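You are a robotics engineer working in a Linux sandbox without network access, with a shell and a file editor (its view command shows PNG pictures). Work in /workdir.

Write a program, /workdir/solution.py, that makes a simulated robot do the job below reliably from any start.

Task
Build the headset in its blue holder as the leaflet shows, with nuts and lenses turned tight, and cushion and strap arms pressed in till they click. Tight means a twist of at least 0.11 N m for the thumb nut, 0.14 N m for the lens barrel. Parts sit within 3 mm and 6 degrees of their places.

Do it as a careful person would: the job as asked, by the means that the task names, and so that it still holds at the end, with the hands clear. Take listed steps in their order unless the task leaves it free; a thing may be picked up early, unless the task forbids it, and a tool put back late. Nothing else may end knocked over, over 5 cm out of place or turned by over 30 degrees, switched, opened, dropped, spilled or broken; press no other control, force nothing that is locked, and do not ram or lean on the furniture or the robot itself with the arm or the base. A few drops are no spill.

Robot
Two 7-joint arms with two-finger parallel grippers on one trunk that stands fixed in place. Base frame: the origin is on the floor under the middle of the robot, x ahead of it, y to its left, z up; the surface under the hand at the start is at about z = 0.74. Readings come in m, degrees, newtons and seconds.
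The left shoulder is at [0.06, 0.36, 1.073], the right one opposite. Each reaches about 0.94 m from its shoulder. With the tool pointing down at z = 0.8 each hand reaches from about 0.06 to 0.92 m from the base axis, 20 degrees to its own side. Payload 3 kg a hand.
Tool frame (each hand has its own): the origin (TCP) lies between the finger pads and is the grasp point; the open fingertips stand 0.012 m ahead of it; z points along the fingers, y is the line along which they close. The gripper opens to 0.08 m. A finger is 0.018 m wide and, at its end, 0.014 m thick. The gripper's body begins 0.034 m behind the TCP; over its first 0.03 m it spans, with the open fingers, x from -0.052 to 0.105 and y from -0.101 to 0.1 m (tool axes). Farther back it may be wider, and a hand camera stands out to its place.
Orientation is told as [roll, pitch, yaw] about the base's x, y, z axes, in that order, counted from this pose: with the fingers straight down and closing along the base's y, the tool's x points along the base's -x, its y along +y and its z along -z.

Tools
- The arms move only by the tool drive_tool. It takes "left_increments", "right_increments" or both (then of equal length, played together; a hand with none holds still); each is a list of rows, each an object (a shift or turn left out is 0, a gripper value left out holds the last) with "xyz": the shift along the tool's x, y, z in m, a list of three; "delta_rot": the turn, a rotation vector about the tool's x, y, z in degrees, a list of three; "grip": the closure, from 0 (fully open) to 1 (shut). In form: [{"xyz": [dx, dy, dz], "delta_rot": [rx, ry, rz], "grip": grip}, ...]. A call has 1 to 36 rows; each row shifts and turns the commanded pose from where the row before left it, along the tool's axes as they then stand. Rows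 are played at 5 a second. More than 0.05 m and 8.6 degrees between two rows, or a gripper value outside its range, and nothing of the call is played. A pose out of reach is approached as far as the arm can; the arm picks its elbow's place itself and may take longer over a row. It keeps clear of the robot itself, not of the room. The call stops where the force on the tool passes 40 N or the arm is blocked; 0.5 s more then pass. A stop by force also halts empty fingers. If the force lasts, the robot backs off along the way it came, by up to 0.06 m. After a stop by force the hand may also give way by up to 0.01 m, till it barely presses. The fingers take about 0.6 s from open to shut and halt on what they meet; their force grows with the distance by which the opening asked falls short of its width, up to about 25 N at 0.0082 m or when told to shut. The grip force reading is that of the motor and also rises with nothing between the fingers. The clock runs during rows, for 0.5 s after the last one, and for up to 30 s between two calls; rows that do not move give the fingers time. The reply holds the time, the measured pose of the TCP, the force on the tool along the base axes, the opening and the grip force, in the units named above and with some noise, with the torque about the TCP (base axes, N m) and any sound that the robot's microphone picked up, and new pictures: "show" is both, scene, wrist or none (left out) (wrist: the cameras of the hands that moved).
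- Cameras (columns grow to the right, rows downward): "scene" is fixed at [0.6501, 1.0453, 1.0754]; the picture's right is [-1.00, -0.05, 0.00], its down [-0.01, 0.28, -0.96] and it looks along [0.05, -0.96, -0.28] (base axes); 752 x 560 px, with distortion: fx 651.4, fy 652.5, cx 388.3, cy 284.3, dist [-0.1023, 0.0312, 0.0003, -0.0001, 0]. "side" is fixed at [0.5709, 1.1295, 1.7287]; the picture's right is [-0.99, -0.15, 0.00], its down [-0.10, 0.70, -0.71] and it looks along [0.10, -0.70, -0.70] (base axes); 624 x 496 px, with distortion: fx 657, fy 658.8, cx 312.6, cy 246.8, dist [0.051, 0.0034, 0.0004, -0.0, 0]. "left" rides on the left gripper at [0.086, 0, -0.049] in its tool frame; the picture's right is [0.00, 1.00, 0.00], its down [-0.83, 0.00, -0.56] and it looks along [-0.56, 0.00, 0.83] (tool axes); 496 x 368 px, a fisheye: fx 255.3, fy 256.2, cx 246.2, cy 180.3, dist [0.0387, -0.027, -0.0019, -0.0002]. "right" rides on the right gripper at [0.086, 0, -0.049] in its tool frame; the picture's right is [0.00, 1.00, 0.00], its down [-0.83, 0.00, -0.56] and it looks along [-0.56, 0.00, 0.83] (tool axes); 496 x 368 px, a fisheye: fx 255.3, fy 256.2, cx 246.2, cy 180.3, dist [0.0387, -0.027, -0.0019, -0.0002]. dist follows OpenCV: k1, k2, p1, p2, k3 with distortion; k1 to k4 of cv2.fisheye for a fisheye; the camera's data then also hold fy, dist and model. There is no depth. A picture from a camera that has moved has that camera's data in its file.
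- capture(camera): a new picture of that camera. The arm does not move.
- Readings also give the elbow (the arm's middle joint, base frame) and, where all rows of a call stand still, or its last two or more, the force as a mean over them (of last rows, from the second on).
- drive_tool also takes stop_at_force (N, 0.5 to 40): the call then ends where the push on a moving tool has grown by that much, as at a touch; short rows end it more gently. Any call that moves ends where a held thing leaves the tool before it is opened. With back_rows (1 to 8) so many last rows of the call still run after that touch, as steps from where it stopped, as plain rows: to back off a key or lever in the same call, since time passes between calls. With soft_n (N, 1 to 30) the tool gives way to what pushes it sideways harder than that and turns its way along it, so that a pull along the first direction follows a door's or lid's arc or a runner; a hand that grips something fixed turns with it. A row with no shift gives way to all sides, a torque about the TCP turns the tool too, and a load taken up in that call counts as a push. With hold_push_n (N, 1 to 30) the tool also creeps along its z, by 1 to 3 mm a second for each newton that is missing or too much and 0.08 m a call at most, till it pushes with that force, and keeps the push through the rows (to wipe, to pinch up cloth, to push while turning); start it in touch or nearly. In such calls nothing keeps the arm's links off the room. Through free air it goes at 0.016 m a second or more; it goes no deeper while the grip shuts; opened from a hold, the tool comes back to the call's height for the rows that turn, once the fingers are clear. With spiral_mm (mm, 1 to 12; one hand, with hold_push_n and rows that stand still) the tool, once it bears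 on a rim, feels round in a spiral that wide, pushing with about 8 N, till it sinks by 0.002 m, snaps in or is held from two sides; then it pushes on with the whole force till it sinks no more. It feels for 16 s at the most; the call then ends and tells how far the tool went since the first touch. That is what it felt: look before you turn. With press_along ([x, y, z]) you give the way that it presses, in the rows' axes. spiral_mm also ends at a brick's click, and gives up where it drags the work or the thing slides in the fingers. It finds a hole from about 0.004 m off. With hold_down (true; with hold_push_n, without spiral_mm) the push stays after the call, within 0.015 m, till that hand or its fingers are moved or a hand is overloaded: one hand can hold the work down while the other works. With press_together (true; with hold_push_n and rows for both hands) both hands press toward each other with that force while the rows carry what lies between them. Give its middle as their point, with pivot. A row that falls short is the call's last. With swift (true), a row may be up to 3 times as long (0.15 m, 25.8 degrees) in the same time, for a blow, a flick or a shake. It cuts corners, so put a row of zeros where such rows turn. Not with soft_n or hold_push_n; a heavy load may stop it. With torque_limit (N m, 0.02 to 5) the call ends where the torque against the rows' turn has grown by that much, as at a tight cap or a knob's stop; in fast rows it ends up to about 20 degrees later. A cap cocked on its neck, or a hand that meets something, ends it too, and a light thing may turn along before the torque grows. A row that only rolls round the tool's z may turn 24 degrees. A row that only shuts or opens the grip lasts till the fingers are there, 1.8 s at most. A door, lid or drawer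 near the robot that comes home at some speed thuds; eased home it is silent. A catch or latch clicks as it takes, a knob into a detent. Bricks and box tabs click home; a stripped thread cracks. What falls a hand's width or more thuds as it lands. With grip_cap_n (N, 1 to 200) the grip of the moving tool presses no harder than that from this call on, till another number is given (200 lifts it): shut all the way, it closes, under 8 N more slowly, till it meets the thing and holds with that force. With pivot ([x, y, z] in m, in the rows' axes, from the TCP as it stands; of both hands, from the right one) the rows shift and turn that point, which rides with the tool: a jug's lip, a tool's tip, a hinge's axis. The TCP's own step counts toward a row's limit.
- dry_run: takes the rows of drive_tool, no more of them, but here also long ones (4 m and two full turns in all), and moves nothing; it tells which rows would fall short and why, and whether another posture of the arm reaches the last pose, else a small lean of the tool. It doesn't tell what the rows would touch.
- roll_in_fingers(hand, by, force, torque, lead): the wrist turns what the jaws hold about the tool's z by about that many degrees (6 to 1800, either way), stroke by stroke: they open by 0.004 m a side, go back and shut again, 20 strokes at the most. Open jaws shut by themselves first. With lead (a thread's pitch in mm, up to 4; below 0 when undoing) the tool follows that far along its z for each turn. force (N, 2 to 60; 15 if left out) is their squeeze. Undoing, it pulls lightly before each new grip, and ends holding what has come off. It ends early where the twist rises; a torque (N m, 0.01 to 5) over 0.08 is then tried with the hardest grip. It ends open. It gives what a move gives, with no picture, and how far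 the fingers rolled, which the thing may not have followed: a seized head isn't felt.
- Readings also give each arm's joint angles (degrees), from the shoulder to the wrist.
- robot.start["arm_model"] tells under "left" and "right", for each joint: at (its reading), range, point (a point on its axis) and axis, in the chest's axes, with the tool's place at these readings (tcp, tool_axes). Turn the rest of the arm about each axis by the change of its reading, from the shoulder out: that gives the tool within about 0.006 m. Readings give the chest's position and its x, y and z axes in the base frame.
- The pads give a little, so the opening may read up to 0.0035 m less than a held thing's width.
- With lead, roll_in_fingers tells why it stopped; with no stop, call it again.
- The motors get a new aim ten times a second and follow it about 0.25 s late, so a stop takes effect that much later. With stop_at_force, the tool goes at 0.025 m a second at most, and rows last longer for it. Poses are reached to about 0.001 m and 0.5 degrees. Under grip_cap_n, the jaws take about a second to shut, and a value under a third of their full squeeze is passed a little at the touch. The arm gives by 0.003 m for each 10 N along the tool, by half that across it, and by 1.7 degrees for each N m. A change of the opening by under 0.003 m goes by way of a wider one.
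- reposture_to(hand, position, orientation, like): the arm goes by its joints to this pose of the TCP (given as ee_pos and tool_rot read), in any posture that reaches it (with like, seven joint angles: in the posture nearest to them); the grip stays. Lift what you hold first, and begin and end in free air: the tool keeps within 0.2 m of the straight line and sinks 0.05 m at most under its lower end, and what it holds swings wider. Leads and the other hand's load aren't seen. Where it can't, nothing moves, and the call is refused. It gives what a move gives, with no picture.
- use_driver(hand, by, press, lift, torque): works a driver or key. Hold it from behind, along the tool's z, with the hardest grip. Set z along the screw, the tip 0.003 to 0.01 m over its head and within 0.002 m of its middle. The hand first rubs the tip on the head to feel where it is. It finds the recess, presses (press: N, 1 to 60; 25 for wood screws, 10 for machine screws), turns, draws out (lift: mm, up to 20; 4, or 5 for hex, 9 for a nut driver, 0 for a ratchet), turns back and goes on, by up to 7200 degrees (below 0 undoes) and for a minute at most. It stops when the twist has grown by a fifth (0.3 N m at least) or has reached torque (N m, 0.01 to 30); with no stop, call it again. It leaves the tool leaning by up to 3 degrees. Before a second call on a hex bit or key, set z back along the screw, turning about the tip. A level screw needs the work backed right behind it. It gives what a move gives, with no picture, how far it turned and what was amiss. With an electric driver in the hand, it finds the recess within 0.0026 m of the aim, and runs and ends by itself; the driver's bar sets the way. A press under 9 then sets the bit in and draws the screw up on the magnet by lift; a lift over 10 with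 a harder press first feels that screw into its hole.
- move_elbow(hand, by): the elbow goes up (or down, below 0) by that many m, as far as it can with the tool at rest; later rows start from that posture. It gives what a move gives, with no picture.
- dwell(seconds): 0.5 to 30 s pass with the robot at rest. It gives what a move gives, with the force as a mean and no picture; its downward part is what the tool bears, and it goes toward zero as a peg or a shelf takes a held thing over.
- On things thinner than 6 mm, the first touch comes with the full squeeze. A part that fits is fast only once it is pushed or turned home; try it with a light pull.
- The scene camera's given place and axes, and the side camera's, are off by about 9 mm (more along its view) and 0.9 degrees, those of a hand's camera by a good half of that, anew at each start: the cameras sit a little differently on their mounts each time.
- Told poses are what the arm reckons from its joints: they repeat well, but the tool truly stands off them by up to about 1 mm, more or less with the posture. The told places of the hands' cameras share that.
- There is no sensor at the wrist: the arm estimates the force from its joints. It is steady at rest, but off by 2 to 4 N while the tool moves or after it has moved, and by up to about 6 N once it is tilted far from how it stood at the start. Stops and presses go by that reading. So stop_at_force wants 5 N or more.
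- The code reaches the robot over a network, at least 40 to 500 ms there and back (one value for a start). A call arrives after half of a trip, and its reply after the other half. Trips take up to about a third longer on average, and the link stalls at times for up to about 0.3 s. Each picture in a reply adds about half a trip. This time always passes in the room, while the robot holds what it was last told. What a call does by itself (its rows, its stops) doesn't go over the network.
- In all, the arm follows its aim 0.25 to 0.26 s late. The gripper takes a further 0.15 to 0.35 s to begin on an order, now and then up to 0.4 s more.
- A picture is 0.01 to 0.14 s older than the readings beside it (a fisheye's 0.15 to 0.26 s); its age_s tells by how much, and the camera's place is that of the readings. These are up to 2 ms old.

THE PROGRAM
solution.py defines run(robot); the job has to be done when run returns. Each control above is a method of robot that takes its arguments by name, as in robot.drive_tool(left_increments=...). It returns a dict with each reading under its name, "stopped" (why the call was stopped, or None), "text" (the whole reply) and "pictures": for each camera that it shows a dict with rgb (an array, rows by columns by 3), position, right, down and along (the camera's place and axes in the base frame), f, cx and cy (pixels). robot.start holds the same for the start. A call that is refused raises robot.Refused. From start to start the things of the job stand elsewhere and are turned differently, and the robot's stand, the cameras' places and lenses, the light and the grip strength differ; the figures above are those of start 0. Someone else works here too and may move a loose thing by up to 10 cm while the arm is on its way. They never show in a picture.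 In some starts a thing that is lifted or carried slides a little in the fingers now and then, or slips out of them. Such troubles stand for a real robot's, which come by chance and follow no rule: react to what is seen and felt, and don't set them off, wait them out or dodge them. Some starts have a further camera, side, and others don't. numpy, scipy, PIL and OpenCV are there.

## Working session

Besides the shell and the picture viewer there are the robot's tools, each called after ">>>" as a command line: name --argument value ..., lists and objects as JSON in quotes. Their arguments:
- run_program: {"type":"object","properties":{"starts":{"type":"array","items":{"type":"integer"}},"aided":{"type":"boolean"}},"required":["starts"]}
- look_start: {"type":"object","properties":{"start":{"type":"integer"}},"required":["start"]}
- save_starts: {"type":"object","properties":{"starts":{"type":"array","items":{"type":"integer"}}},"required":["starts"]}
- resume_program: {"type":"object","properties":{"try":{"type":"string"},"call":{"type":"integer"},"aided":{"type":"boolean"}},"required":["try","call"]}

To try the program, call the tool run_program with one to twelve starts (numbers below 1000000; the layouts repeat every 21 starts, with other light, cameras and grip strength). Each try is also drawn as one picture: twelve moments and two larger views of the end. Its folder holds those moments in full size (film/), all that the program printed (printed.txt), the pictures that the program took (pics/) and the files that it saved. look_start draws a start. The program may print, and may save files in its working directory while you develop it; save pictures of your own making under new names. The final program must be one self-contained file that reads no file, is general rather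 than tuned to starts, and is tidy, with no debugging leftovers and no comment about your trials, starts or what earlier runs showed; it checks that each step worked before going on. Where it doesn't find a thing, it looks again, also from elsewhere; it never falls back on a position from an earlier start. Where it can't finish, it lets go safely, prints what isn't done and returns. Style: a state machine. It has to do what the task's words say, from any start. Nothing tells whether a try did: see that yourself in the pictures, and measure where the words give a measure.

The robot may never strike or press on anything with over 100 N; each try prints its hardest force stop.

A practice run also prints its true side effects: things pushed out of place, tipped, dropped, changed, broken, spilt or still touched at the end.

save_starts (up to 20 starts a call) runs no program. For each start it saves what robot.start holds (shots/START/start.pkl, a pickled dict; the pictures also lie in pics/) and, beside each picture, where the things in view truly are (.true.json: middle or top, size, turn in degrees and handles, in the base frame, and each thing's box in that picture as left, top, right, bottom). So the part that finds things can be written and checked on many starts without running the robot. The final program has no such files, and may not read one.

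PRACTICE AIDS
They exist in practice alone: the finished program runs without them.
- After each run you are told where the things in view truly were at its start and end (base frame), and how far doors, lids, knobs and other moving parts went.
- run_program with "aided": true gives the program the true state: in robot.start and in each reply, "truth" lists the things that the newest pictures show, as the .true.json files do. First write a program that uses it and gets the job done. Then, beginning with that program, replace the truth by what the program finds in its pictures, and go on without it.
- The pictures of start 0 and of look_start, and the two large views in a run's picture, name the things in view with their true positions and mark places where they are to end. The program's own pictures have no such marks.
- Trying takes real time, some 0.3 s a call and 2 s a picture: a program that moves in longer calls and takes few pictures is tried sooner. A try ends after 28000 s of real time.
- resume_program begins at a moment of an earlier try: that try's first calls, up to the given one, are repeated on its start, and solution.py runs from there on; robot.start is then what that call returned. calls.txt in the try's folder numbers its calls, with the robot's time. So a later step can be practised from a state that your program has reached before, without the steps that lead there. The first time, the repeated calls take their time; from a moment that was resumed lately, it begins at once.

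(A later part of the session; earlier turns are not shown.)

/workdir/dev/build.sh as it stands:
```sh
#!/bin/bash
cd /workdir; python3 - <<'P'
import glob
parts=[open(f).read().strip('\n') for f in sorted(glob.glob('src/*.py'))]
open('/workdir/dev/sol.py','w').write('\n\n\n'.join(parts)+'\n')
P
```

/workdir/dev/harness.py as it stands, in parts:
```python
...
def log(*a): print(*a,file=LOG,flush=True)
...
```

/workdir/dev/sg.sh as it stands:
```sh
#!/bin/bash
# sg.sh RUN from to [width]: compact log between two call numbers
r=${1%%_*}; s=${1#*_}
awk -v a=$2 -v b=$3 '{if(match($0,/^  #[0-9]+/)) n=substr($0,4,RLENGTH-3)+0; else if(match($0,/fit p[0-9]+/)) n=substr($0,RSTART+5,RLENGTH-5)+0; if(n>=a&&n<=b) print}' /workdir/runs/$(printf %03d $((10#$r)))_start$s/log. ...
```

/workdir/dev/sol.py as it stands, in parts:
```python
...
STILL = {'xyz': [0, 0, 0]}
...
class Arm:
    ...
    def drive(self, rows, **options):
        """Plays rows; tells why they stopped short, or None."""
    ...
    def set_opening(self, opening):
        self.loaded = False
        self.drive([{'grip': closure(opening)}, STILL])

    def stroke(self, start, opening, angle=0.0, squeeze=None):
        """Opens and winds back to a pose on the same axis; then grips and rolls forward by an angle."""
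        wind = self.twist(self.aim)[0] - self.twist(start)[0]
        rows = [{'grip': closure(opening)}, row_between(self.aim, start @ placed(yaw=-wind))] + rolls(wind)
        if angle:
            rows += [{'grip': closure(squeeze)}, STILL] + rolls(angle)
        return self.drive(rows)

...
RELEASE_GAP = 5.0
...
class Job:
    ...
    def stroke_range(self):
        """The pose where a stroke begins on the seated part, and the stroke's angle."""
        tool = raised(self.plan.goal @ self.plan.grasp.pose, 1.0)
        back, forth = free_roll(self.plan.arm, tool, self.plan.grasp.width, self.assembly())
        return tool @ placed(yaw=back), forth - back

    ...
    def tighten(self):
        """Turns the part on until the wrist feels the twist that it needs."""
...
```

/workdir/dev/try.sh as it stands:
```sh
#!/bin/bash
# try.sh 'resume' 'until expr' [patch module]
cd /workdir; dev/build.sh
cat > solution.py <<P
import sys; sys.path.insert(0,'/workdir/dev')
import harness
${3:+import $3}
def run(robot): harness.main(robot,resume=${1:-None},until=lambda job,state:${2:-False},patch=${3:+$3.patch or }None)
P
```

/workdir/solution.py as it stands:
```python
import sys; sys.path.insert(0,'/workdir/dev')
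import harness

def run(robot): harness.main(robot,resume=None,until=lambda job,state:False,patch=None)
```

```bash
cd /workdir && cat src/50_arm.py; ls runs/055_start83 | head -20; cat dev/harness.py | head -120
```

```text
# ---------------------------------------------------------------- the arms

MOUNT = frame(np.stack([(0, 1, 0), unit(np.array([-0.8267, 0, -0.5626])), unit(np.array([-0.5626, 0, 0.8267]))], 1),
              [86, 0, -49])
WRIST = 207.0
WIDEST = 80.0
STILL = {'xyz': [0, 0, 0]}
RESTING_JOINTS = [-29, 12, 0, 108, 0, 60, -29]


class Dropped(Exception):
    """The part has left the fingers."""


class Blocked(Exception):
    """An arm did not get where it was sent, or its order was refused."""


def swing_and_twist(pose):
    """A tool's attitude as the lean of its axis from straight down, and the turn before that lean."""
    axis = np.cross([0, 0, -1.0], pose[:3, 2])
    swing = unit(axis) * math.degrees(math.atan2(np.linalg.norm(axis), -pose[2, 2]))
    return swing, yaw_of(turn(swing).T @ pose[:3, :3] @ DOWN)


def attitude(swing, twist):
    return turn(swing) @ turn([0, 0, twist]) @ DOWN


def closure(opening):
    return float(np.clip(1 - opening / WIDEST, 0, 1))


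def straight(start, end, step, turn_step=6.0):
    """Poses along the straight way between two poses, without the first."""
    spin = turn_of(start[:3, :3].T @ end[:3, :3])
    count = max(1, math.ceil(distance(start, end) / step), math.ceil(np.linalg.norm(spin) / turn_step))
    return [frame(start[:3, :3] @ turn(spin * s), start[:3, 3] * (1 - s) + end[:3, 3] * s)
            for s in np.arange(1, count + 1) / count]


def row_between(start, end):
    step = six_of(inverse(start) @ end)
    return {'xyz': (step[:3] / 1000).tolist(), 'delta_rot': step[3:].tolist()}


def rolls(angle):
    """Rows that roll a tool about its own axis and let it come to rest."""
    count = math.ceil(abs(angle) / 23.5)
    return [{'delta_rot': [0, 0, angle / count]} for _ in range(count)] + [STILL]


class Arm:
    """One arm with its gripper and camera. Both arms share the newest readings.

    The joints stick and slip by a few tenths of a millimetre. So rows count from the aim, the
    pose that the arm is held to, which follows the readings only in part.
    """

    def __init__(self, robot, hand, readings):
        self.robot, self.hand, self.readings = robot, hand, readings
        self.side = 1 if hand == 'left' else -1
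        self.shoulder = np.array(readings['chest position']) * 1000 + [60, self.side * 360, 0]
        self.rest = frame(DOWN, [600, self.side * 660, 1020])
        self.mount, self.covers = MOUNT, ()
        self.aim = self.pose
        self.clicked = self.loaded = False

    @property
    def pose(self):
        axes = Rotation.from_euler('xyz', self.readings[self.hand + '_tool_rot'], degrees=True).as_matrix()
        return frame(axes @ DOWN, np.array(self.readings[self.hand + '_ee_pos']) * 1000)

    @property
    def width(self):
        return self.readings[self.hand + '_width'] * 1000

    @property
    def tangled(self):
        """Whether the shoulder has swung round toward the end of its range."""
        return abs(self.readings[self.hand + '_joint angles'][0]) > 100

    def spare_reach(self, pose):
        """How much farther the wrist could be from the shoulder."""
        way = self.shoulder - apply(pose, [0, 0, -WRIST])
        along = way @ pose[:3, 2]
        return 719 - math.hypot(along, math.sqrt(max(way @ way - along * along, 0)) - 88)

    def spare_bend(self, pose):
        """How much farther, roughly, the wrist could bend the tool outward."""
        x, y, z = apply(pose, [0, 0, -WRIST]) - self.shoulder
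        outward = math.degrees(math.asin(pose[:2, 2] @ unit([x, y])))
        return 0.136 * math.hypot(x, y) + 0.095 * z - 0.94 * outward - 8.5

    def twist(self, pose):
        """The tool's turn about its axis, and how far that is from the middle of the wrist's range."""
        x, y, _ = apply(pose, [0, 0, -WRIST]) - self.shoulder
        middle = math.degrees(math.atan2(y, x)) - self.side * 45
        off = wrap(swing_and_twist(pose)[1] - middle)
        return middle + off, off

    def spare_twist(self, pose):
        return 164 - abs(self.twist(pose)[1])

    def arc(self, start, end, finer):
        """Poses from one pose to another, so many to a row, that keep the wrist in its range and on a straight way."""
        swings = np.array([swing_and_twist(pose)[0] for pose in (start, end)])
        twists = np.array([self.twist(pose)[0] for pose in (start, end)])
        wrists = np.array([apply(pose, [0, 0, -WRIST]) for pose in (start, end)])
        turning = abs(twists[1] - twists[0]) + np.linalg.norm(swings[1] - swings[0])
        count = max(1, math.ceil((distance(start, end) + 1.5 * np.linalg.norm(swings[1] - swings[0])) / 35),
                    math.ceil(turning / 7.5))
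        poses = []
        for s in np.linspace(0, 1, finer * count + 1):
            mix = np.array([1 - s, s])
            axes = attitude(mix @ swings, mix @ twists)
            x, y, _ = mix @ wrists + WRIST * axes[:, 2]
            poses.append(frame(axes, [x, y, mix @ [start[2, 3], end[2, 3]]]))
        return poses

    def call(self, control, **arguments):
        try:
            reply = getattr(self.robot, control)(**arguments)
        except self.robot.Refused as refusal:
            raise Blocked() from refusal
        self.readings.update(reply)
        self.clicked |= 'snap' in reply['text'] or 'click' in reply['text']
        self.aim = self.pose
        return reply

    def drive(self, rows, **options):
        """Plays rows; tells why they stopped short, or None."""
        for first in range(0, len(rows), 36):
            aim = self.aim
            reply = self.call('drive_tool', **{self.hand + '_increments': rows[first:first + 36]}, **options)
            if self.loaded and (self.width < 0.5 or 'left the' in str(reply['stopped'])):
                self.loaded = False
                raise Dropped()
            if reply['stopped'] or 'out of reach' in reply['text']:
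                return reply['stopped'] or 'out of reach'
            for row in rows[first:first + 36]:
                aim = aim @ motion(np.r_[np.array(row.get('xyz', NOWHERE)) * 1000, row.get('delta_rot', NOWHERE)])
            error = six_of(inverse(aim) @ self.pose)
            self.aim = aim @ motion(0.4 * error) if np.abs(error).max() < 1.3 else aim
        return None

    def settle(self):
        """Takes the drift of a long way out of the aim. The tool has to be in free air."""
        error = six_of(inverse(self.aim) @ self.pose)
        self.aim = self.aim @ motion(error - np.clip(error, -0.5, 0.5))

    def follow(self, poses, grips=None, **options):
        """Goes through the poses, with new openings at some."""
        rows = [row_between(a, b) for a, b in itertools.pairwise([self.aim] + poses)] + [dict(STILL)]
        for index, opening in (grips or {}).items():
            rows[index]['grip'] = closure(opening)
        return self.drive(rows, **options)

    def move(self, pose, step=15.0, **options):
        return self.follow(straight(self.aim, pose, step), **options)

    def rise(self, height):
        """Goes straight up, and toward the shoulder where the arm is too short for that."""
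        pose = raised(self.pose, height)
        inward = unit((self.shoulder - pose[:3, 3]) * [1, 1, 0])
        return self.move(shifted(pose, inward * max(0, 3 - self.spare_reach(pose))))

    def untangle(self):
        """Goes up, and by the joints into the posture of rest."""
        self.rise(self.rest[2, 3] - self.pose[2, 3])
        self.call('reposture_to', hand=self.hand, position=(self.rest[:3, 3] / 1000).tolist(), orientation=[0, 0, 0],
                  like=RESTING_JOINTS)

    def set_opening(self, opening):
        self.loaded = False
        self.drive([{'grip': closure(opening)}, STILL])

    def stroke(self, start, opening, angle=0.0, squeeze=None):
        """Opens and winds back to a pose on the same axis; then grips and rolls forward by an angle."""
        wind = self.twist(self.aim)[0] - self.twist(start)[0]
        rows = [{'grip': closure(opening)}, row_between(self.aim, start @ placed(yaw=-wind))] + rolls(wind)
        if angle:
            rows += [{'grip': closure(squeeze)}, STILL] + rolls(angle)
        return self.drive(rows)

    def view(self, picture):
        told = Rotation.from_matrix(np.stack([picture[axis] for axis in ('right', 'down', 'along')], 1))
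        return View(picture, frame(told.as_matrix() @ MOUNT[:3, :3].T, self.pose[:3, 3]), self.mount, self.width, self.covers)

    def look(self):
        return self.view(self.robot.capture(camera=self.hand)['pictures'][self.hand])

    def viewpoint(self, target, yaw, tilt, gap):
        """The tool's pose that has the target in the middle of the picture, a gap from the camera."""
        axes = turn([0, 0, yaw]) @ turn([0, tilt, 0]) @ DOWN
        return frame(axes, target - axes @ apply(MOUNT, [0, 0, gap]))


def calibrate(arm, views, shape, guess):
    """Sets the camera's true mount from views of one thing on the bench; gives that thing's pose, or None."""
    pose, doubt = guess, np.array([8, 8, 8, 0.6, 0.6, 2])
    wobble = np.diag(np.array([0.3, 0.3, 0.3, 0.06, 0.06, 0.06]) ** 2)
    for share in 1, 0.6, 0.35, 0.15, 0.15:
        seen = []
        for view in views:
            view.remount(arm.mount)
            fit = max((align(view, [(shape, pose)], pose, doubt * k) for k in {share, 0.15}), key=lambda fit: fit.support)
            if fit.support > (0.3 if share > 0.5 else 0.5):
                weight = np.linalg.inv(np.linalg.inv(fit.information + 1e-3 * np.eye(6)) + wobble) * fit.support ** 2 * 2
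                seen.append((view.tool, inverse(view.camera) @ fit.change @ pose, np.linalg.cholesky(weight).T))
        if len(seen) < 3 and share < 0.5:
            return None
        level = levelled(pose, BENCH_Z)

        def errors(x):
            mount, back = MOUNT @ motion(x[:6]), inverse(level @ motion(x[6:]))
            return np.concatenate([root @ six_of(back @ tool @ mount @ there) for tool, there, root in seen]
                                  + [x / [6, 6, 10, 0.7, 0.7, 0.7, 20, 20, 0.4, 0.08, 0.08, 5]])

        x = optimize.least_squares(errors, np.zeros(12), loss='soft_l1', f_scale=2.0).x
        arm.mount, pose = MOUNT @ motion(x[:6]), level @ motion(x[6:])
    for view in views:
        view.remount(arm.mount)
    return levelled(pose, BENCH_Z)
calls.txt
ck
film
film.png
fits.pkl
log.txt
pics
printed.txt
solution.py
"""dev wrapper: logs calls and fits, checkpoints the job at each state, resumes"""
import sys,os,pickle,json,time,io,traceback,glob
sys.path.insert(0,'/workdir/dev')
import numpy as np, sol
from sol import *
np.set_printoptions(suppress=True,linewidth=220,precision=2)
LOG=open('log.txt','w'); FITS=[]; REPLIES=[]
def log(*a): print(*a,file=LOG,flush=True)
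def f(x,n=1): return '['+' '.join(('%.*f'%(n,v)) for v in np.ravel(x))+']'
def short(t):
    for a,b in (('stopped in row','STOP'),(' (left hand)',''),(' (right hand)',''),(': the force on the tool changed by as much as was asked',' force'),("; the commanded pose now lies on the row's line, as far along as the tool got",''),('; the commanded pose is now the measured one',' cmd=meas')): t=t.replace(a,b)
    return t
class Wrap:
    def __init__(s,robot,n): s.r=robot; s.start=robot.start; s.n=n; s.job=None; s.Refused=robot.Refused
    def __getattr__(s,name):
        def call(**k):
            s.n+=1
            try: r=getattr(s.r,name)(**k)
            except Exception as e: log('#%d'%s.n,name,'REFUSED',e); raise
            for p in r.get('pictures',{}).values(): p['n']=s.n
            h=k.get('hand') or k.get('camera') or ('left' if 'left_increments' in k else 'right')
            o=' '.join('%s=%s'%(a.replace('stop_at_force','saf'),b) for a,b in k.items() if 'increments' not in a and a not in('hand','camera','press_along'))
            extra=[l for l in r['text'].split('\n') if l.strip() and not l.startswith(('left_','right_','chest ','t:')) and 'allow a turn' not in l and 'pics/' not in l]
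            if h+'_ee_pos' in r:
                ax=Rotation.from_euler('xyz',r[h+'_tool_rot'],degrees=True).as_matrix()@DOWN; T=frame(ax,np.array(r[h+'_ee_pos'])*1e3); j=s.job; rel=''
                if j is not None and j.held is not None and j.plan is not None: rel='pg'+f(np.r_[(inverse(j.holder)@T@j.held)[:3,3]-(inverse(j.holder)@j.plan.goal)[:3,3],turn_of(inverse(j.holder)@T@j.held@inverse(j.plan.goal)@j.holder)],2)
                log('  #%d %.0fs'%(s.n,r['t']),h[0].upper(),name if name!='drive_tool' else '%dr'%len(k[h+'_increments']),o or '',f(T[:3,3]),rel or f(r[h+'_tool_rot']),'w%.1f'%(r[h+'_width']*1e3),'F',f(r[h+'_ft_force']),'Tz %.2f'%r[h+'_torque'][2],'q'+f(r[h+'_joint angles'],0),short(' | '.join(extra))[:400])
            if r.get('stopped') and 'changed by as much' not in r['stopped']: log('      STOPPED',r['stopped'])
            if name=='capture' and 'truth' in r and s.job.plan is not None:
                j=s.job; T=r['truth']; T=T['things'] if isinstance(T,dict) else T; w=j.part.kind.name.split()[-1]; near=j.plan.arm.pose[:2,3]
                hit=sorted([t for t in T if t['name'].endswith(w)],key=lambda t:np.hypot(*(np.array(t['centre'][:2])*1e3-near)))[:1]
                for t in hit: log('      TRUE',t['name'],t['centre'],'yaw',t['yaw'],'tilt',t['tilt'],t['foot_top_z'])
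            elif h+'_ee_pos' not in r and name!='capture': log('  #%d'%s.n,name,' | '.join(extra)[:400])
            return r
        return call
def names(job):
    d={id(p.kind.shape):p.kind.name for p in job.places}; d.update({id(job.holder_shape):'holder',id(job.cover_shape):'cover',id(job.stand_shape):'stand',id(job.leaflet_shape):'leaflet'}); return d
def shapes(job):
    d={p.kind.name:p.kind.shape for p in job.places}; d.update(holder=job.holder_shape,stand=job.stand_shape,leaflet=job.leaflet_shape); return d
def save(job,state,n):
    class P(pickle.Pickler):
        def persistent_id(s,o):
            if isinstance(o,Kind): return ('kind',o.name)
            if isinstance(o,Place): return ('place',o.name)
            if isinstance(o,Arm): return ('arm',o.hand)
    os.makedirs('ck',exist_ok=True)
    d={k:v for k,v in vars(job).items() if k not in('arms','places','views') and not isinstance(v,Shape) and not callable(v)}
    P(open('ck/%d.pkl'%n,'wb')).dump((d,[p.filled for p in job.places],[a.mount for a in job.arms],state))
def load(job,path):
    class U(pickle.Unpickler):
        def persistent_load(s,i): return {'kind':{p.kind.name:p.kind for p in job.places},'place':{p.name:p for p in job.places},'arm':{a.hand:a for a in job.arms}}[i[0]][i[1]]
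    d,fl,ms,state=U(open(path,'rb')).load(); vars(job).update(d)
    for p,x in zip(job.places,fl): p.filled=x is not None and x is not False
    for a,m in zip(job.arms,ms): a.mount=m; a.covers=job.assembly()[:1] if job.holder is not None else ()
    for p in job.loose:
        p.grasps=p.kind.grasps
    if job.plan and not (job.plan.grasp.landing is None or isinstance(job.plan.grasp.landing,np.ndarray)):
        g=job.plan.grasp; job.plan=job.plan._replace(grasp=Grasp(g[0],g[1],g[3],g[4]))
    return state
def main(robot,resume=None,until=None,patch=None):
    n=resume[1] if resume else 0
    w=Wrap(robot,n); w.start=dict(w.start); w.start.setdefault('pictures',{})
    if resume and 'left_ee_pos' not in w.start: w.start=dict(w.dwell(seconds=.5))
    job=Job(w); w.job=job; N=names(job); state='find_holder'
    if resume: state=load(job,'/workdir/runs/%s/ck/%d.pkl'%resume); log('resumed',resume,state)
    raw=sol.align
    def al(view,things,about,sigma,*a,**k):
        r=raw(view,things,about,sigma,*a,**k); st=[x.name for x in traceback.extract_stack()]
        if 'sightings' not in st and 'calibrate' not in st and not isinstance(view,Views):
            log('     fit p%s'%view.picture.get('n'),N.get(id(things[0][0])),'sup %.2f n%d'%(r.support,r.count),f(six_of(inverse(about)@r.change@about),2))
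            FITS.append((view.picture.get('n'),view.tool,view.mount,view.width,[(N.get(id(s)),r.change@p) for s,p in things],[(N.get(id(s)),p) for s,p in (a[0] if a else k.get('others',()))]))
        return r
    sol.align=al
    raw2=sol.sightings
    def si(view,shape,*a,**k):
        r=raw2(view,shape,*a,**k)
        if state in('relocate','search') and [x for x in r if x.merit>.15] and shape is job.part.kind.shape or state in('find_holder','find_leaflet'): log('     seen p%s'%view.picture.get('n'),N.get(id(shape)),[(round(x.merit,2),f(six_of(x.pose)[[0,1,5]],0)) for x in r if x.merit>.1])
        return r
    raw3=sol.tumbled_sighting; TUM=[]
    def ts(views,shape,spins,spot,reach,others,seats):
        r=raw3(views,shape,spins,spot,reach,others,seats)
        log('     TUMBLED',[v.picture.get('n') for v in views],N.get(id(shape)),'merit %.2f'%r.merit,'NEAR' if reach<130 else 'FAR',r.pose is not None and (f(apply(r.pose,shape.middle))+' yaw %.0f tilt %.0f'%(yaw_of(r.pose),tilt_of(r.pose))+' flat'*on_bench(r.pose)))
        TUM.append(([(v.picture.get('n'),v.tool,v.mount,v.width) for v in views],N.get(id(shape)),spins,spot,reach,[(N.get(id(s)),p) for s,p in others],r.merit,r.pose)); pickle.dump(TUM,open('tumbled.pkl','wb'))
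        return r
    sol.tumbled_sighting=ts
    sol.sightings=si; sol.print=lambda *a:(print(*a),log(*a))
    if patch: patch(job,log)
    t0=time.time()
    try:
        while state:
            save(job,state,w.n); P=job.plan
            log('%s @%d'%(state.upper(),w.n),*([job.place.name,'<-',job.part.kind.name,P.arm.hand,'tilt %.0f'%(180-tilt_of(P.grasp.pose)),'final' if P.final else 'stage','cost %.1f'%P.cost,'open',P.opening,f(np.r_[job.part.pose[:3,3],yaw_of(job.part.pose),tilt_of(job.part.pose)])] if state=='approach' else []))
            if until and until(job,state): break
            was=state
            state=job.step(getattr(job,state))
            state=state and state.__name__
            if was=='survey':
                log('  mounts',[f(six_of(inverse(MOUNT)@a.mount),2) for a in job.arms],'holder',f(six_of(job.holder),2)); log('  parts',[(p.kind.name.split()[-1],None if p.pose is None else f(np.r_[p.pose[:2,3],yaw_of(p.pose)],0)) for p in job.loose])
            if was=='find_leaflet': log('  leaflet',f(six_of(job.stand@inverse(LEAN))))
    except Stuck as e: log('STUCK',e); print('STUCK',e)
    except Exception: log(traceback.format_exc()); print(traceback.format_exc()[-1500:])
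    finally: pickle.dump(FITS,open('fits.pkl','wb'))
    print('done',[p.name for p in job.places if p.filled][-1:],'calls',w.n,'real %.0f'%(time.time()-t0))
```

```bash
cd /workdir && cat src/35_parts.py | sed -n 1,230p; sed -n 425,430p runs/055_start85/calls.txt | cut -c1-300
```

```text
# ---------------------------------------------------------------- the parts and their places

DOWN = np.diag([-1.0, 1.0, -1.0])
FINGER_TIP, FINGER_HALF = 12.0, 9.0
TILTS = (-20, -10, 0, 10, 20, 30, 40, 50)
MIDDLE, LENGTHWISE, CROSSWISE, ALL_ROUND = [(0, 0)], (90, 270), (0, 180), range(0, 360, 15)
SQUARE = LENGTHWISE + CROSSWISE
ON_FOOT, ON_END, ON_EDGE, ON_BACK = (0, 0, 0), (0, 90, 0), (90, 0, 0), (0, 180, 0)
ANY_WAY = ON_FOOT, ON_END, ON_BACK

# The tool's pose in a part's frame, the width between the pads, what speaks against the grasp, and
# whether it is firm enough to fit the part with or only serves to move it. One for a part that has
# tipped over has a landing: the pose on the bench in which to let go, so that the part falls back.
Grasp = collections.namedtuple('Grasp', 'pose width cost firm landing', defaults=[None])
# How many degrees a thread takes to come home, and the twist in N m that proves it tight.
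Thread = collections.namedtuple('Thread', 'angle torque')


def pinches(spots, yaws, width, floors, tilts=TILTS, best_tilt=15, cost=0.0, firm=True):
    """Grasps across a part at each spot, closing direction, fingertip height and lean of the tool."""
    grasps = []
    for (u, v), yaw, floor, tilt in itertools.product(spots, yaws, floors, tilts):
        c, s = math.cos(math.radians(tilt)), math.sin(math.radians(tilt))
        tool = frame(turn([0, tilt, 0]) @ DOWN, [3 * s, 0, floor + FINGER_TIP * c + FINGER_HALF * abs(s)])
        extra = abs(tilt - best_tilt) / 30 + 0.15 * (floor - floors[0])
        grasps.append(Grasp(placed(u, v, 0, yaw) @ tool, width, cost + extra, firm))
    return grasps


def skewed(yaws, width, floor, spots=MIDDLE, skews=(15, 30)):
    """Grasps across a flat part that close at a slant to its sides, for when nothing else has room."""
    grasps = []
    for skew in skews:
        c, s = math.cos(math.radians(skew)), math.sin(math.radians(skew))
        grasps += pinches(spots, [yaw + way * skew for yaw in yaws for way in (-1, 1)], (width + 2 * FINGER_HALF * s) / c,
                          (floor,), (0, 20, 40, 50), cost=20 + skew / 5, firm=False)
    return grasps


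def turning(shape, width, yaws, spin, landing, out, floor, tilts=(45, -25), closing=CROSSWISE):
    """Grasps, some way out from a part's middle, that turn it about the line along which they close.

    It lies turned by one angle about that line, and is let go at another. Where the two are the
    same, the part is only brought to where it can be turned.
    """
    grasps, cost = [], landing / 20 + 14 * (landing == spin)
    for yaw, tilt in itertools.product(yaws, tilts):
        lies, lands = (resting(shape, [0, angle, 0], yaw) for angle in (spin, landing))
        for grasp in pinches([(out, 0)], closing if landing == spin else (180 * (tilt < 0),), width,
                             (floor, floor + 3), (tilt,), tilt):
            grasps.append(Grasp(inverse(lies) @ grasp.pose, width, 2 * grasp.cost + cost, False, lands))
    return grasps


def righting(shape, width, yaws, floor=1.5, out=0.0):
    """Grasps that tip a part from its side onto its foot, and from its back onto its side.

    A flat one is taken some way out, since it has to be turned farther to stay on its side.
    """
    return (turning(shape, width, yaws, 90, 20, 2.5, floor) + turning(shape, width, yaws, 90, 90, 0, floor, (0, 30))
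            + turning(shape, shape.height, yaws, 90, 90, 0, floor, (0, 30), LENGTHWISE)
            + (turning(shape, width, yaws, 180, 96, out, 1.5, (50, -25)) if out else turning(shape, width, yaws, 180, 110, 2.5, 1.5))
            + turning(shape, width, yaws, 180, 180, 0, 1.5, (0, 30)))


def overturning(shape, floor):
    """Grasps that stand a long plate up from its back, so far that it falls onto its foot."""
    return (turning(shape, 56, CROSSWISE, 180, 68, 68, floor, (50,))
            + [grasp for out in (0, 55) for grasp in turning(shape, 56, CROSSWISE, 180, 180, out, floor, (0, 30))])


def toppling(shape):
    """Grasps that lay a long part over when it stands on its edge."""
    return [Grasp(inverse(resting(shape, ON_EDGE)) @ grasp.pose, grasp.width, grasp.cost, False, resting(shape, [61, 0, 0]))
            for grasp in pinches(grid(10, 0, 60, 0, 3, 1), (0, 180), shape.height, (16,), (0,))]


def round_grasps(width, floor):
    """Grasps of a round part from every side. Only an upright tool can screw it in."""
    return (pinches(MIDDLE, ALL_ROUND, width, (floor,), (0,), 0)
            + pinches(MIDDLE, ALL_ROUND, width, (floor,), (20, 30, 40, 50), 0, firm=False))


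class Kind:
    """What parts of one sort share.

    hover is how far over its seat such a part is lined up, and proud how far over its seat it comes
    to bear before it is screwed or clicked home. One that rocks tips in the fingers at a light touch.
    spins are the ways it can lie after a fall.
    """

    def __init__(self, name, shape, grasps, hover, proud=0.0, thread=None, rocks=False, spins=ANY_WAY):
        self.name, self.shape, self.grasps = name, shape, grasps
        self.hover, self.proud, self.thread, self.rocks, self.spins = hover, proud, thread, rocks, spins


class Place:
    """A place in the headset: the kind of part it takes, and its seat in the headset's frame.

    presses are the ways to set the fingertips on a part that has to click home there.
    """

    def __init__(self, name, kind, seat, presses=()):
        self.name, self.kind, self.seat, self.presses = name, kind, seat, presses
        self.filled = False


class Part:
    """A part that isn't fitted yet: where it was last seen, and the grasps that it may be taken with."""

    def __init__(self, kind):
        self.kind, self.pose, self.grasps, self.moves = kind, None, kind.grasps, 0

    @property
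    def middle(self):
        return apply(self.pose, self.kind.shape.middle)

    @property
    def tipped(self):
        return tilt_of(self.pose) > 60

    def fit_grasps(self):
        return self.grasps if self.tipped else [grasp for grasp in self.grasps if grasp.landing is None]

    def distrust(self, failed):
        """Counts a failure against a grasp and those that are much like it."""
        def alike(grasp):
            return distance(grasp.pose, failed.pose) < 8 and grasp.pose[:3, 1] @ failed.pose[:3, 1] > 0.95

        self.grasps = [grasp._replace(cost=grasp.cost + 2 * alike(grasp)) for grasp in self.grasps]


def camera_kind():
    shape = camera_shape()
    grasps = pinches(MIDDLE, SQUARE, 16, (6, 8, 11)) + skewed(SQUARE, 16, 6) + righting(shape, 16, SQUARE)
    return Kind('camera module', shape, grasps, 14)


def board_kind():
    shape = board_shape()
    grasps = (pinches(MIDDLE, LENGTHWISE, 16, (4.5, 6)) + pinches(MIDDLE, CROSSWISE, 32, (6.5,), cost=2.0, firm=False)
              + overturning(shape, 2.5))
    return Kind('main board', shape, grasps, 49, spins=(ON_FOOT, ON_BACK))


def battery_kind():
    shape = battery_shape()
    grasps = (pinches([(-11, 0), (11, 0)], CROSSWISE, 36, (4.7,), cost=0.2) + pinches(MIDDLE, CROSSWISE, 36, (4.7,))
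              + pinches(MIDDLE, LENGTHWISE, 48, (4.7,)) + skewed(CROSSWISE, 36, 2.5)
              + righting(shape, 36, CROSSWISE, 26, 15) + righting(shape, 48, LENGTHWISE, 18, 13))
    return Kind('battery', shape, grasps, 9, spins=(*ANY_WAY, ON_EDGE))


def fan_kind():
    shape = fan_shape()
    grasps = (pinches([(-11, 0), (11, 0)], CROSSWISE, 40, (4.7,), cost=0.3) + pinches(MIDDLE, SQUARE, 40, (4.7,))
              + pinches([(0, -11), (0, 11)], LENGTHWISE, 40, (4.7,), cost=0.3) + skewed(SQUARE, 40, 2.5)
              + righting(shape, 40, SQUARE, 20, 13))
    return Kind('fan', shape, grasps, 9)


def carrier_kind():
    shape = carrier_shape()
    grasps = (pinches(MIDDLE, CROSSWISE, 56, (6.5,))
              + pinches([(-20, 0), (20, 0)], CROSSWISE, 56, (8,), cost=2.0, firm=False)
              + pinches([(-45, 0), (45, 0), (-70, 0), (70, 0)], CROSSWISE, 56, (7,), cost=4.0, firm=False)
              + pinches(MIDDLE, LENGTHWISE, 19, (14.8,), cost=5.0, firm=False)
              + overturning(shape, 1.0))
    return Kind('screen carrier', shape, grasps, 47, rocks=True, spins=(ON_FOOT, ON_BACK))


def screen_kind():
    shape = screen_shape()
    grasps = pinches(MIDDLE, SQUARE, 44, (4.5,)) + skewed(SQUARE, 44, 2.5) + righting(shape, 44, SQUARE, 24, 14)
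    return Kind('eye screen', shape, grasps, 9)


def housing_kind():
    grasps = (pinches([(0, EYE[1])], LENGTHWISE, 25, (21.5,), best_tilt=0)
              + pinches([(0, 46.5), (-45, -46.5), (45, -46.5)], CROSSWISE, 3, (27.5,), best_tilt=0, cost=5.0, firm=False)
              + pinches([(-98, 0), (98, 0)], LENGTHWISE, 18, (27.5,), best_tilt=0, cost=6.0, firm=False))
    return Kind('visor housing', housing_shape(), grasps, 24, spins=(ON_FOOT,))


def nut_kind():
    shape = nut_shape()
    return Kind('thumb nut', shape, round_grasps(16, 9.4) + righting(shape, 16, ALL_ROUND), 17, 5.0, Thread(2250, 0.135))


def lens_kind():
    shape = lens_shape()
    grasps = round_grasps(49, 11) + righting(shape, 49, ALL_ROUND, 16.5, 7)
    return Kind('lens barrel', shape, grasps, 14, 2.0, Thread(90, 0.25))


def cushion_kind():
    grasps = (pinches([(0, 41)], CROSSWISE, 13, (15, 20), best_tilt=0)
              + pinches([(-85, 0), (85, 0)], LENGTHWISE, 13, (35,), best_tilt=0, cost=2.0))
    return Kind('face cushion', cushion_shape(), grasps, 24, 1.2, spins=(ON_FOOT,))


def strap_kind():
    shape = strap_shape()
    grasps = (pinches([(20, 0), (30, 0), (40, 0)], (0,), 24.5, (2,), (40, 45, 50), best_tilt=45)
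              + pinches([(5, 0), (-12, 0), (22, 0)], CROSSWISE, 24.5, (3, 7.2), (0, 20), 0, firm=False)
              + pinches([(-30, 0), (37, 0), (50, 0)], CROSSWISE, 24.5, (3, 7.2), (0, 20, 40), 0, 1.5, False)
              + pinches([(-50, 0)], CROSSWISE, 18, (3,), (0, 20, 40), 0, 3.0, False)
              + skewed(CROSSWISE, 24.5, 3, ((-10, 0), (30, 0)), (20, 40)) + toppling(shape))
    return Kind('strap arm', shape, grasps, 26, 1.5, spins=(ON_FOOT, ON_EDGE, (0, -90, 0)))


def leaflet_places():
    """The places of the headset in the order of the leaflet."""
    camera, screen, nut, lens, strap = camera_kind(), screen_kind(), nut_kind(), lens_kind(), strap_kind()
    sides = (('left', -1), ('right', 1))
    standing = frame(turn([0, -90, 0]), [-SOCKET + 5.6, 0, 91.5])
    return [
        *(Place(f'{name} camera module', camera, placed(side * POCKET[0], POCKET[1], 12)) for name, side in sides),
        Place('main board', board_kind(), placed(0, PLATE, 15.4)),
        Place('fan', fan_kind(), placed(BAY, PLATE, 17.9)),
        Place('battery', battery_kind(), placed(-BAY, PLATE, 17.6)),
        Place('screen carrier', carrier_kind(), placed(0, PLATE, 17.6)),
        *(Place(f'{name} eye screen', screen, placed(side * EYE[0], EYE[1], 32.3)) for name, side in sides),
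        Place('visor housing', housing_kind(), placed(0, 0, 21.4)),
        *(Place(f'{name} thumb nut', nut, placed(side * STUD, 0, 47.5)) for name, side in sides),
        *(Place(f'{name} lens barrel', lens, placed(side * EYE[0], EYE[1], 45.9)) for name, side in sides),
        Place('face cushion', cushion_kind(), placed(0, 0, 50.7),
              pinches(MIDDLE, (38, 142, 218, 322), 80, (89,), (0, 10, 20), 0)),
        *(Place(f'{name} strap arm', strap, placed(yaw=90 + 90 * side) @ standing,
                pinches([(side * SOCKET, 0)], SQUARE, 0, (150,), (0, 10, 20), 0)) for name, side in sides)]
425 1136.5 s drive_tool
426 1137.8 s drive_tool
427 1141.0 s drive_tool
428 1141.4 s capture
429 1143.7 s drive_tool
430 1145.4 s drive_tool
```

```bash
cd /workdir && dev/sg.sh 55_83 222 256 260; grep -h "roll_in_fingers" runs/05[35]_start*/log.txt | sed 's/.*q\[[^]]*\]//' | sed 's/[0-9.]\+ | strokes/N | strokes/' | sort | uniq -c
```

```text
#222 402s R 3r saf=8.0 [765.4 0.8 798.3] pg[-0.79 0.08 -0.17 0.03 0.39 0.20] w24.5 F [0.3 -1.4 1.8] 
fit p223 visor housing sup 0.35 n358 [-0.00 0.09 0.12 -0.27 0.06 -0.00]
fit p223 visor housing sup 0.35 n360 [-0.10 0.09 0.18 -0.38 0.06 -0.08]
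fit p223 visor housing sup 0.35 n358 [-0.01 0.09 0.16 -0.39 0.06 -0.04]
fit p223 cover sup 0.28 n47 [0.18 -0.03 -0.12 0.00 0.00 -0.22]
#224 404s R 2r  [765.3 0.8 798.2] pg[-0.71 -0.06 -0.15 -0.02 0.11 0.20] w24.5 F [-0.5 -1.5 4.2] 
#225 405s R 2r  [765.3 0.8 798.2] [0.1 -19.9 0.2] w34.6 F [1.0 0.3 2.6] 
INSPECT @225
#226 406s R 4r  [765.4 0.6 838.1] [0.1 -19.9 0.2] w34.6 F [0.8 -0.9 0.1] 
fit p227 cover sup 0.34 n115 [0.01 0.95 0.24 0.00 -0.00 0.09]
fit p227 visor housing sup 0.48 n672 [-0.65 0.42 -0.19 -0.04 0.02 0.09]
fit p227 visor housing sup 0.50 n672 [-0.91 0.73 -0.40 0.11 -0.02 0.09]
APPROACH @227 left thumb nut <- thumb nut left tilt 0 final cost 0.0 open 30 [649.8 -117.2 740.0 0.0 0.0]
#228 413s R 25r  [599.3 -659.3 1021.6] [-0.1 0.0 -0.1] w34.6 F [0.9 -0.5 -0.7] 
#229 419s L 28r  [648.4 -117.6 806.0] [-0.4 0.1 44.9] w29.8 F [-1.2 -1.4 -0.7] 
fit p230 thumb nut sup 0.74 n71 [-2.02 -1.76 -0.10 0.00 -0.01 0.00]
fit p230 thumb nut sup 0.74 n71 [-2.09 -1.82 -0.02 0.00 -0.00 0.00]
PICK @230
#231 421s L 3r  [646.3 -119.1 783.2] [0.1 0.1 44.9] w29.8 F [-0.9 -0.6 0.1] 
#232 423s L 7r saf=8.0 [647.8 -118.6 761.1] [0.1 0.1 44.9] w29.8 F [-0.7 -1.2 0.4] 
#233 424s L 2r  [647.7 -118.7 761.0] [0.1 -0.4 44.9] w14.3 F [-0.2 -0.9 0.0] 
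fit p234 thumb nut sup 0.74 n47 [-0.48 -0.07 -0.03 0.00 -0.00 -0.00]
CARRY @234
#235 430s L 24r  [759.7 72.0 835.1] pg[0.23 0.29 26.57 -0.00 -0.10 0.35] w14.3 F [0.0 -1.0 -0.1] 
#236 431s L 2r saf=12.0 [759.4 71.9 833.4] pg[0.33 -0.01 24.87 -0.00 -0.10 -0.15] w14.3 F [0.2 -1.2 -0.6] 
INSERT @236
fit p237 thumb nut sup 0.67 n47 [-0.01 0.05 -0.02 -0.00 -0.05 -0.00]
fit p237 thumb nut sup 0.69 n47 [0.11 0.04 -0.16 -0.01 -0.85 -0.00]
fit p237 thumb nut sup 0.71 n48 [0.81 0.03 -0.63 -0.02 -1.75 -0.00]
fit p237 visor housing sup 0.56 n375 [-1.33 0.73 -0.25 -0.00 -0.02 -0.09]
#238 432s L 2r saf=16.0 [759.9 73.3 825.2] pg[0.27 -0.30 16.65 -0.01 -0.15 -0.07] w14.3 F [0.1 -1.2 -0.8] 
#239 435s L 11r saf=8.0 [760.0 73.3 813.6] pg[0.27 -0.20 5.05 -0.01 -0.15 -0.07] w14.3 F [-0.2 -1.1 0.4] STOP 10 force
fit p240 thumb nut sup 0.72 n48 [0.00 -0.08 -0.04 -0.00 0.04 0.00]
fit p240 thumb nut sup 0.72 n48 [0.09 -0.07 -0.07 -0.00 0.71 0.00]
fit p240 thumb nut sup 0.73 n48 [0.35 -0.08 -0.21 -0.01 0.91 0.00]
fit p240 visor housing sup 0.55 n301 [0.62 -0.05 -0.27 0.00 -0.01 0.22]
SCREW @240
#241 436s L 2r  [760.0 73.3 813.6] pg[-0.48 0.12 5.01 0.19 0.19 -0.28] w14.3 F [-0.6 -0.3 2.5] 
#242 438s L 6r  [760.3 73.5 813.4] [0.2 0.2 160.0] w14.3 F [0.1 -0.5 0.0] 
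RUN_DOWN @242
#243 446s L 30r  [760.4 73.8 812.6] [0.0 0.1 160.4] w14.6 F [0.0 -1.3 -0.5] 
#244 453s L 30r  [760.2 73.4 812.3] [-0.1 0.1 160.2] w14.8 F [-1.4 -0.3 -0.6] 
#245 461s L 30r  [759.8 73.6 811.8] [-0.2 0.1 160.3] w15.0 F [-0.1 0.6 0.3] 
#246 469s L 30r  [760.0 73.4 811.8] [-0.2 0.0 160.4] w15.0 F [-0.8 -0.9 -0.3] 
#247 477s L 30r  [760.2 73.4 811.0] [0.1 -0.2 160.1] w15.0 F [-0.5 -1.2 -0.4] 
#248 485s L 30r  [760.1 73.2 810.5] [0.0 -0.1 160.3] w15.0 F [-0.3 -0.1 0.1] 
#249 493s L 30r  [759.6 73.0 809.6] [0.0 0.0 160.6] w15.0 F [0.5 -0.7 0.4] 
#250 501s L 30r  [760.6 73.7 810.2] [0.1 0.2 160.4] w15.4 F [-0.4 -0.9 -0.9] 
fit p251 thumb nut sup 0.77 n52 [-0.43 -0.01 -1.81 0.00 -0.00 -0.00]
#252 509s L 30r  [759.6 73.6 810.2] [0.0 -0.2 160.2] w15.0 F [-0.7 0.0 0.1] 
TIGHTEN @252
#253 512s L 11r  [760.0 73.4 810.0] [-0.1 -0.2 -29.7] w21.1 F [-0.1 -0.4 -0.2] 
#254 524s L roll_in_fingers by=55 force=25 torque=0.135 [760.2 73.4 809.8] [0.1 -0.2 -47.9] w24.5 F [0.0 -1.2 -0.2] fingers rolled: 11.0 | strokes: 2 | stopped: the twist at the wrist rose to the torque asked for
STOPPED the twist at the wrist rose to the torque asked for
INSPECT @254
#255 526s L 4r  [760.0 73.7 849.8] [0.0 -0.2 -47.9] w24.5 F [0.5 -0.9 -0.4] 
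fit p256 visor housing sup 0.59 n513 [0.31 -0.57 0.07 0.01 -0.00 -0.75]
fit p256 thumb nut sup 0.71 n71 [0.01 0.76 0.23 -0.07 0.01 0.01]
fit p256 thumb nut sup 0.73 n72 [-0.07 0.94 -0.24 -1.09 0.38 0.06]
APPROACH @256 right thumb nut <- thumb nut right tilt 0 final cost 0.0 open 30 [711.2 -137.9 740.0 0.0 0.0]
     12  fingers rolled: N | strokes: 1
      8  fingers rolled: N | strokes: 2
     58  fingers rolled: N | strokes: 2 | stopped: the twist at the wrist rose to the torque asked for
```

```bash
cd /workdir && grep "#28[4-9]\|#29[0-3]" runs/055_start83/log.txt | cut -c1-200; cat > dev/px.py <<'P'
from sol import *
def patch(job,log):
    arm=job.plan.arm; R=arm.robot
    def nut():
        r=R.capture(camera=arm.hand); T=r['truth']; T=T['things'] if isinstance(T,dict) else T
        for t in T:
            if 'nut' in t['name'] and t['centre'][1]<0: log('   NUT',t)
        log('   captext',repr(r['text'][:300]), list(r))
    nut()
    for i in range(3):
        job.tighten(); nut()
    loose=job.plan.grasp.width+RELEASE_GAP
    start,angle=job.stroke_range()
    for i in range(2):
        arm.stroke(start,loose); arm.set_opening(0)
        log('   Tz0',arm.readings['right_torque'],arm.readings['right_grasp_force'])
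        for k in range(8):
            arm.drive([{'delta_rot':[0,0,4]},STILL,STILL]); log('   T',arm.readings['right_torque'],arm.readings['right_grasp_force'])
        nut()
P
dev/try.sh "('055_start83',284)" True px
```

```text
  #284 626s R 30r  [757.9 -72.5 809.9] [0.0 -0.1 -65.7] w14.3 F [1.3 -0.8 -0.8] Tz 0.14 q[35 58 -19 69 20 55 79] 
  #285 629s R 11r  [757.7 -73.0 810.1] [0.2 0.1 104.6] w21.3 F [0.7 -1.1 -0.7] Tz -0.12 q[16 57 10 70 -10 54 -78] 
  #286 638s R roll_in_fingers by=55 force=25 torque=0.135 [759.3 -72.9 809.3] [0.0 0.2 49.6] w24.1 F [0.8 -1.8 -0.1] Tz -0.04 q[20 57 4 69 -4 54 -25] fingers rolled: 55.0 | strokes: 1
  #287 639s R 6r  [758.1 -72.3 810.4] [0.2 -0.2 104.0] w21.3 F [1.1 0.1 0.8] Tz 0.08 q[13 58 14 69 -14 55 -75] 
  #288 656s R roll_in_fingers by=55 force=25 torque=0.135 [758.5 -73.8 810.5] [0.0 -0.2 82.7] w24.1 F [1.0 2.5 0.4] Tz 0.14 q[15 57 10 70 -11 54 -56] fingers rolled: 55.0 | strokes: 2
  #289 657s R 4r  [757.5 -73.0 809.5] [0.0 -0.1 104.2] w21.1 F [-0.6 -0.5 0.9] Tz 0.03 q[13 58 14 70 -15 54 -75] 
  #290 672s R roll_in_fingers by=55 force=25 torque=0.135 [758.6 -74.0 809.5] [0.0 0.0 85.2] w24.1 F [0.1 -0.1 1.0] Tz 0.03 q[15 57 11 70 -12 54 -58] fingers rolled: 55.0 | strokes: 2
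  #291 678s R 23r  [758.5 -72.8 809.8] [-0.1 0.1 -66.1] w14.3 F [1.6 0.9 1.2] Tz -0.15 q[32 58 -14 70 15 55 82] 
  #292 682s R 11r  [758.8 -72.9 810.3] [-0.1 0.0 104.3] w21.3 F [-0.2 1.4 0.4] Tz 0.08 q[12 58 16 70 -16 55 -74] 
  #293 697s R roll_in_fingers by=55 force=25 torque=0.135 [758.8 -74.3 810.0] [0.0 -0.3 82.7] w24.1 F [-0.1 -1.2 -0.4] Tz 0.13 q[14 57 12 70 -12 54 -55] fingers rolled: 55.0 | strokes: 2
```

>>> resume_program --try "055_start83" --call 284 --aided true

```text
start 83: the program ran to its end; ended at 692 s after 32 calls; force stops 0; side effects: hs nut1 is still touched; picture: runs/056_start83/film.png
truly, at the start (base frame, m): main board middle [0.706, 0.314, 0.746], turned -171.0 degrees; flat battery middle [0.877, 0.081, 0.745], turned 22.0 degrees; cooling fan middle [0.836, 0.473, 0.745], turned -46.0 degrees; screen carrier middle [0.858, 0.23, 0.749], turned 75.0 degrees; visor housing middle [0.865, -0.279, 0.757], turned -64.0 degrees; camera module middle [0.615, 0.076, 0.748], turned 78.0 degrees; eye screen middle [0.562, 0.455, 0.745], turned 68.0 degrees; camera module middle [0.552, 0.311, 0.748], turned 137.0 degrees; eye screen middle [0.678, 0.179, 0.745], turned 162.0 degrees; thumb nut middle [0.648, -0.119, 0.748], turned 17.0 degrees; lens barrel middle [0.59, -0.399, 0.751], turned -23.0 degrees; strap arm middle [0.551, 0.033, 0.745], turned 87.0 degrees; thumb nut middle [0.71, -0.139, 0.748], turned -106.0 degrees; lens barrel middle [0.566, -0.161, 0.751], turned 148.0 degrees; strap arm middle [0.617, -0.031, 0.745], turned -108.0 degrees; face cushion middle [0.695, -0.302, 0.767], turned -93.0 degrees
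truly, at the end (base frame, m): main board middle [0.766, 0.0, 0.762], turned -91.0 degrees; flat battery middle [0.767, 0.039, 0.763], turned 89.0 degrees; cooling fan middle [0.765, -0.039, 0.763], turned 179.0 degrees; screen carrier middle [0.766, 0.0, 0.767], turned -91.0 degrees; visor housing middle [0.76, 0.001, 0.779], turned -91.0 degrees; camera module middle [0.726, -0.046, 0.76], turned 89.0 degrees; eye screen middle [0.767, -0.031, 0.778], turned -1.0 degrees; camera module middle [0.727, 0.047, 0.76], turned 90.0 degrees; eye screen middle [0.767, 0.032, 0.778], turned 89.0 degrees; thumb nut middle [0.761, 0.073, 0.796], turned -156.0 degrees; lens barrel middle [0.59, -0.399, 0.751], turned -23.0 degrees; strap arm middle [0.551, 0.033, 0.745], turned 87.0 degrees; thumb nut middle [0.759, -0.073, 0.796], turned -137.0 degrees; lens barrel middle [0.566, -0.161, 0.751], turned 148.0 degrees; strap arm middle [0.617, -0.031, 0.745], turned -108.0 degrees; face cushion middle [0.695, -0.302, 0.767], turned -93.0 degrees
done ['left thumb nut'] calls 316 real 0
```

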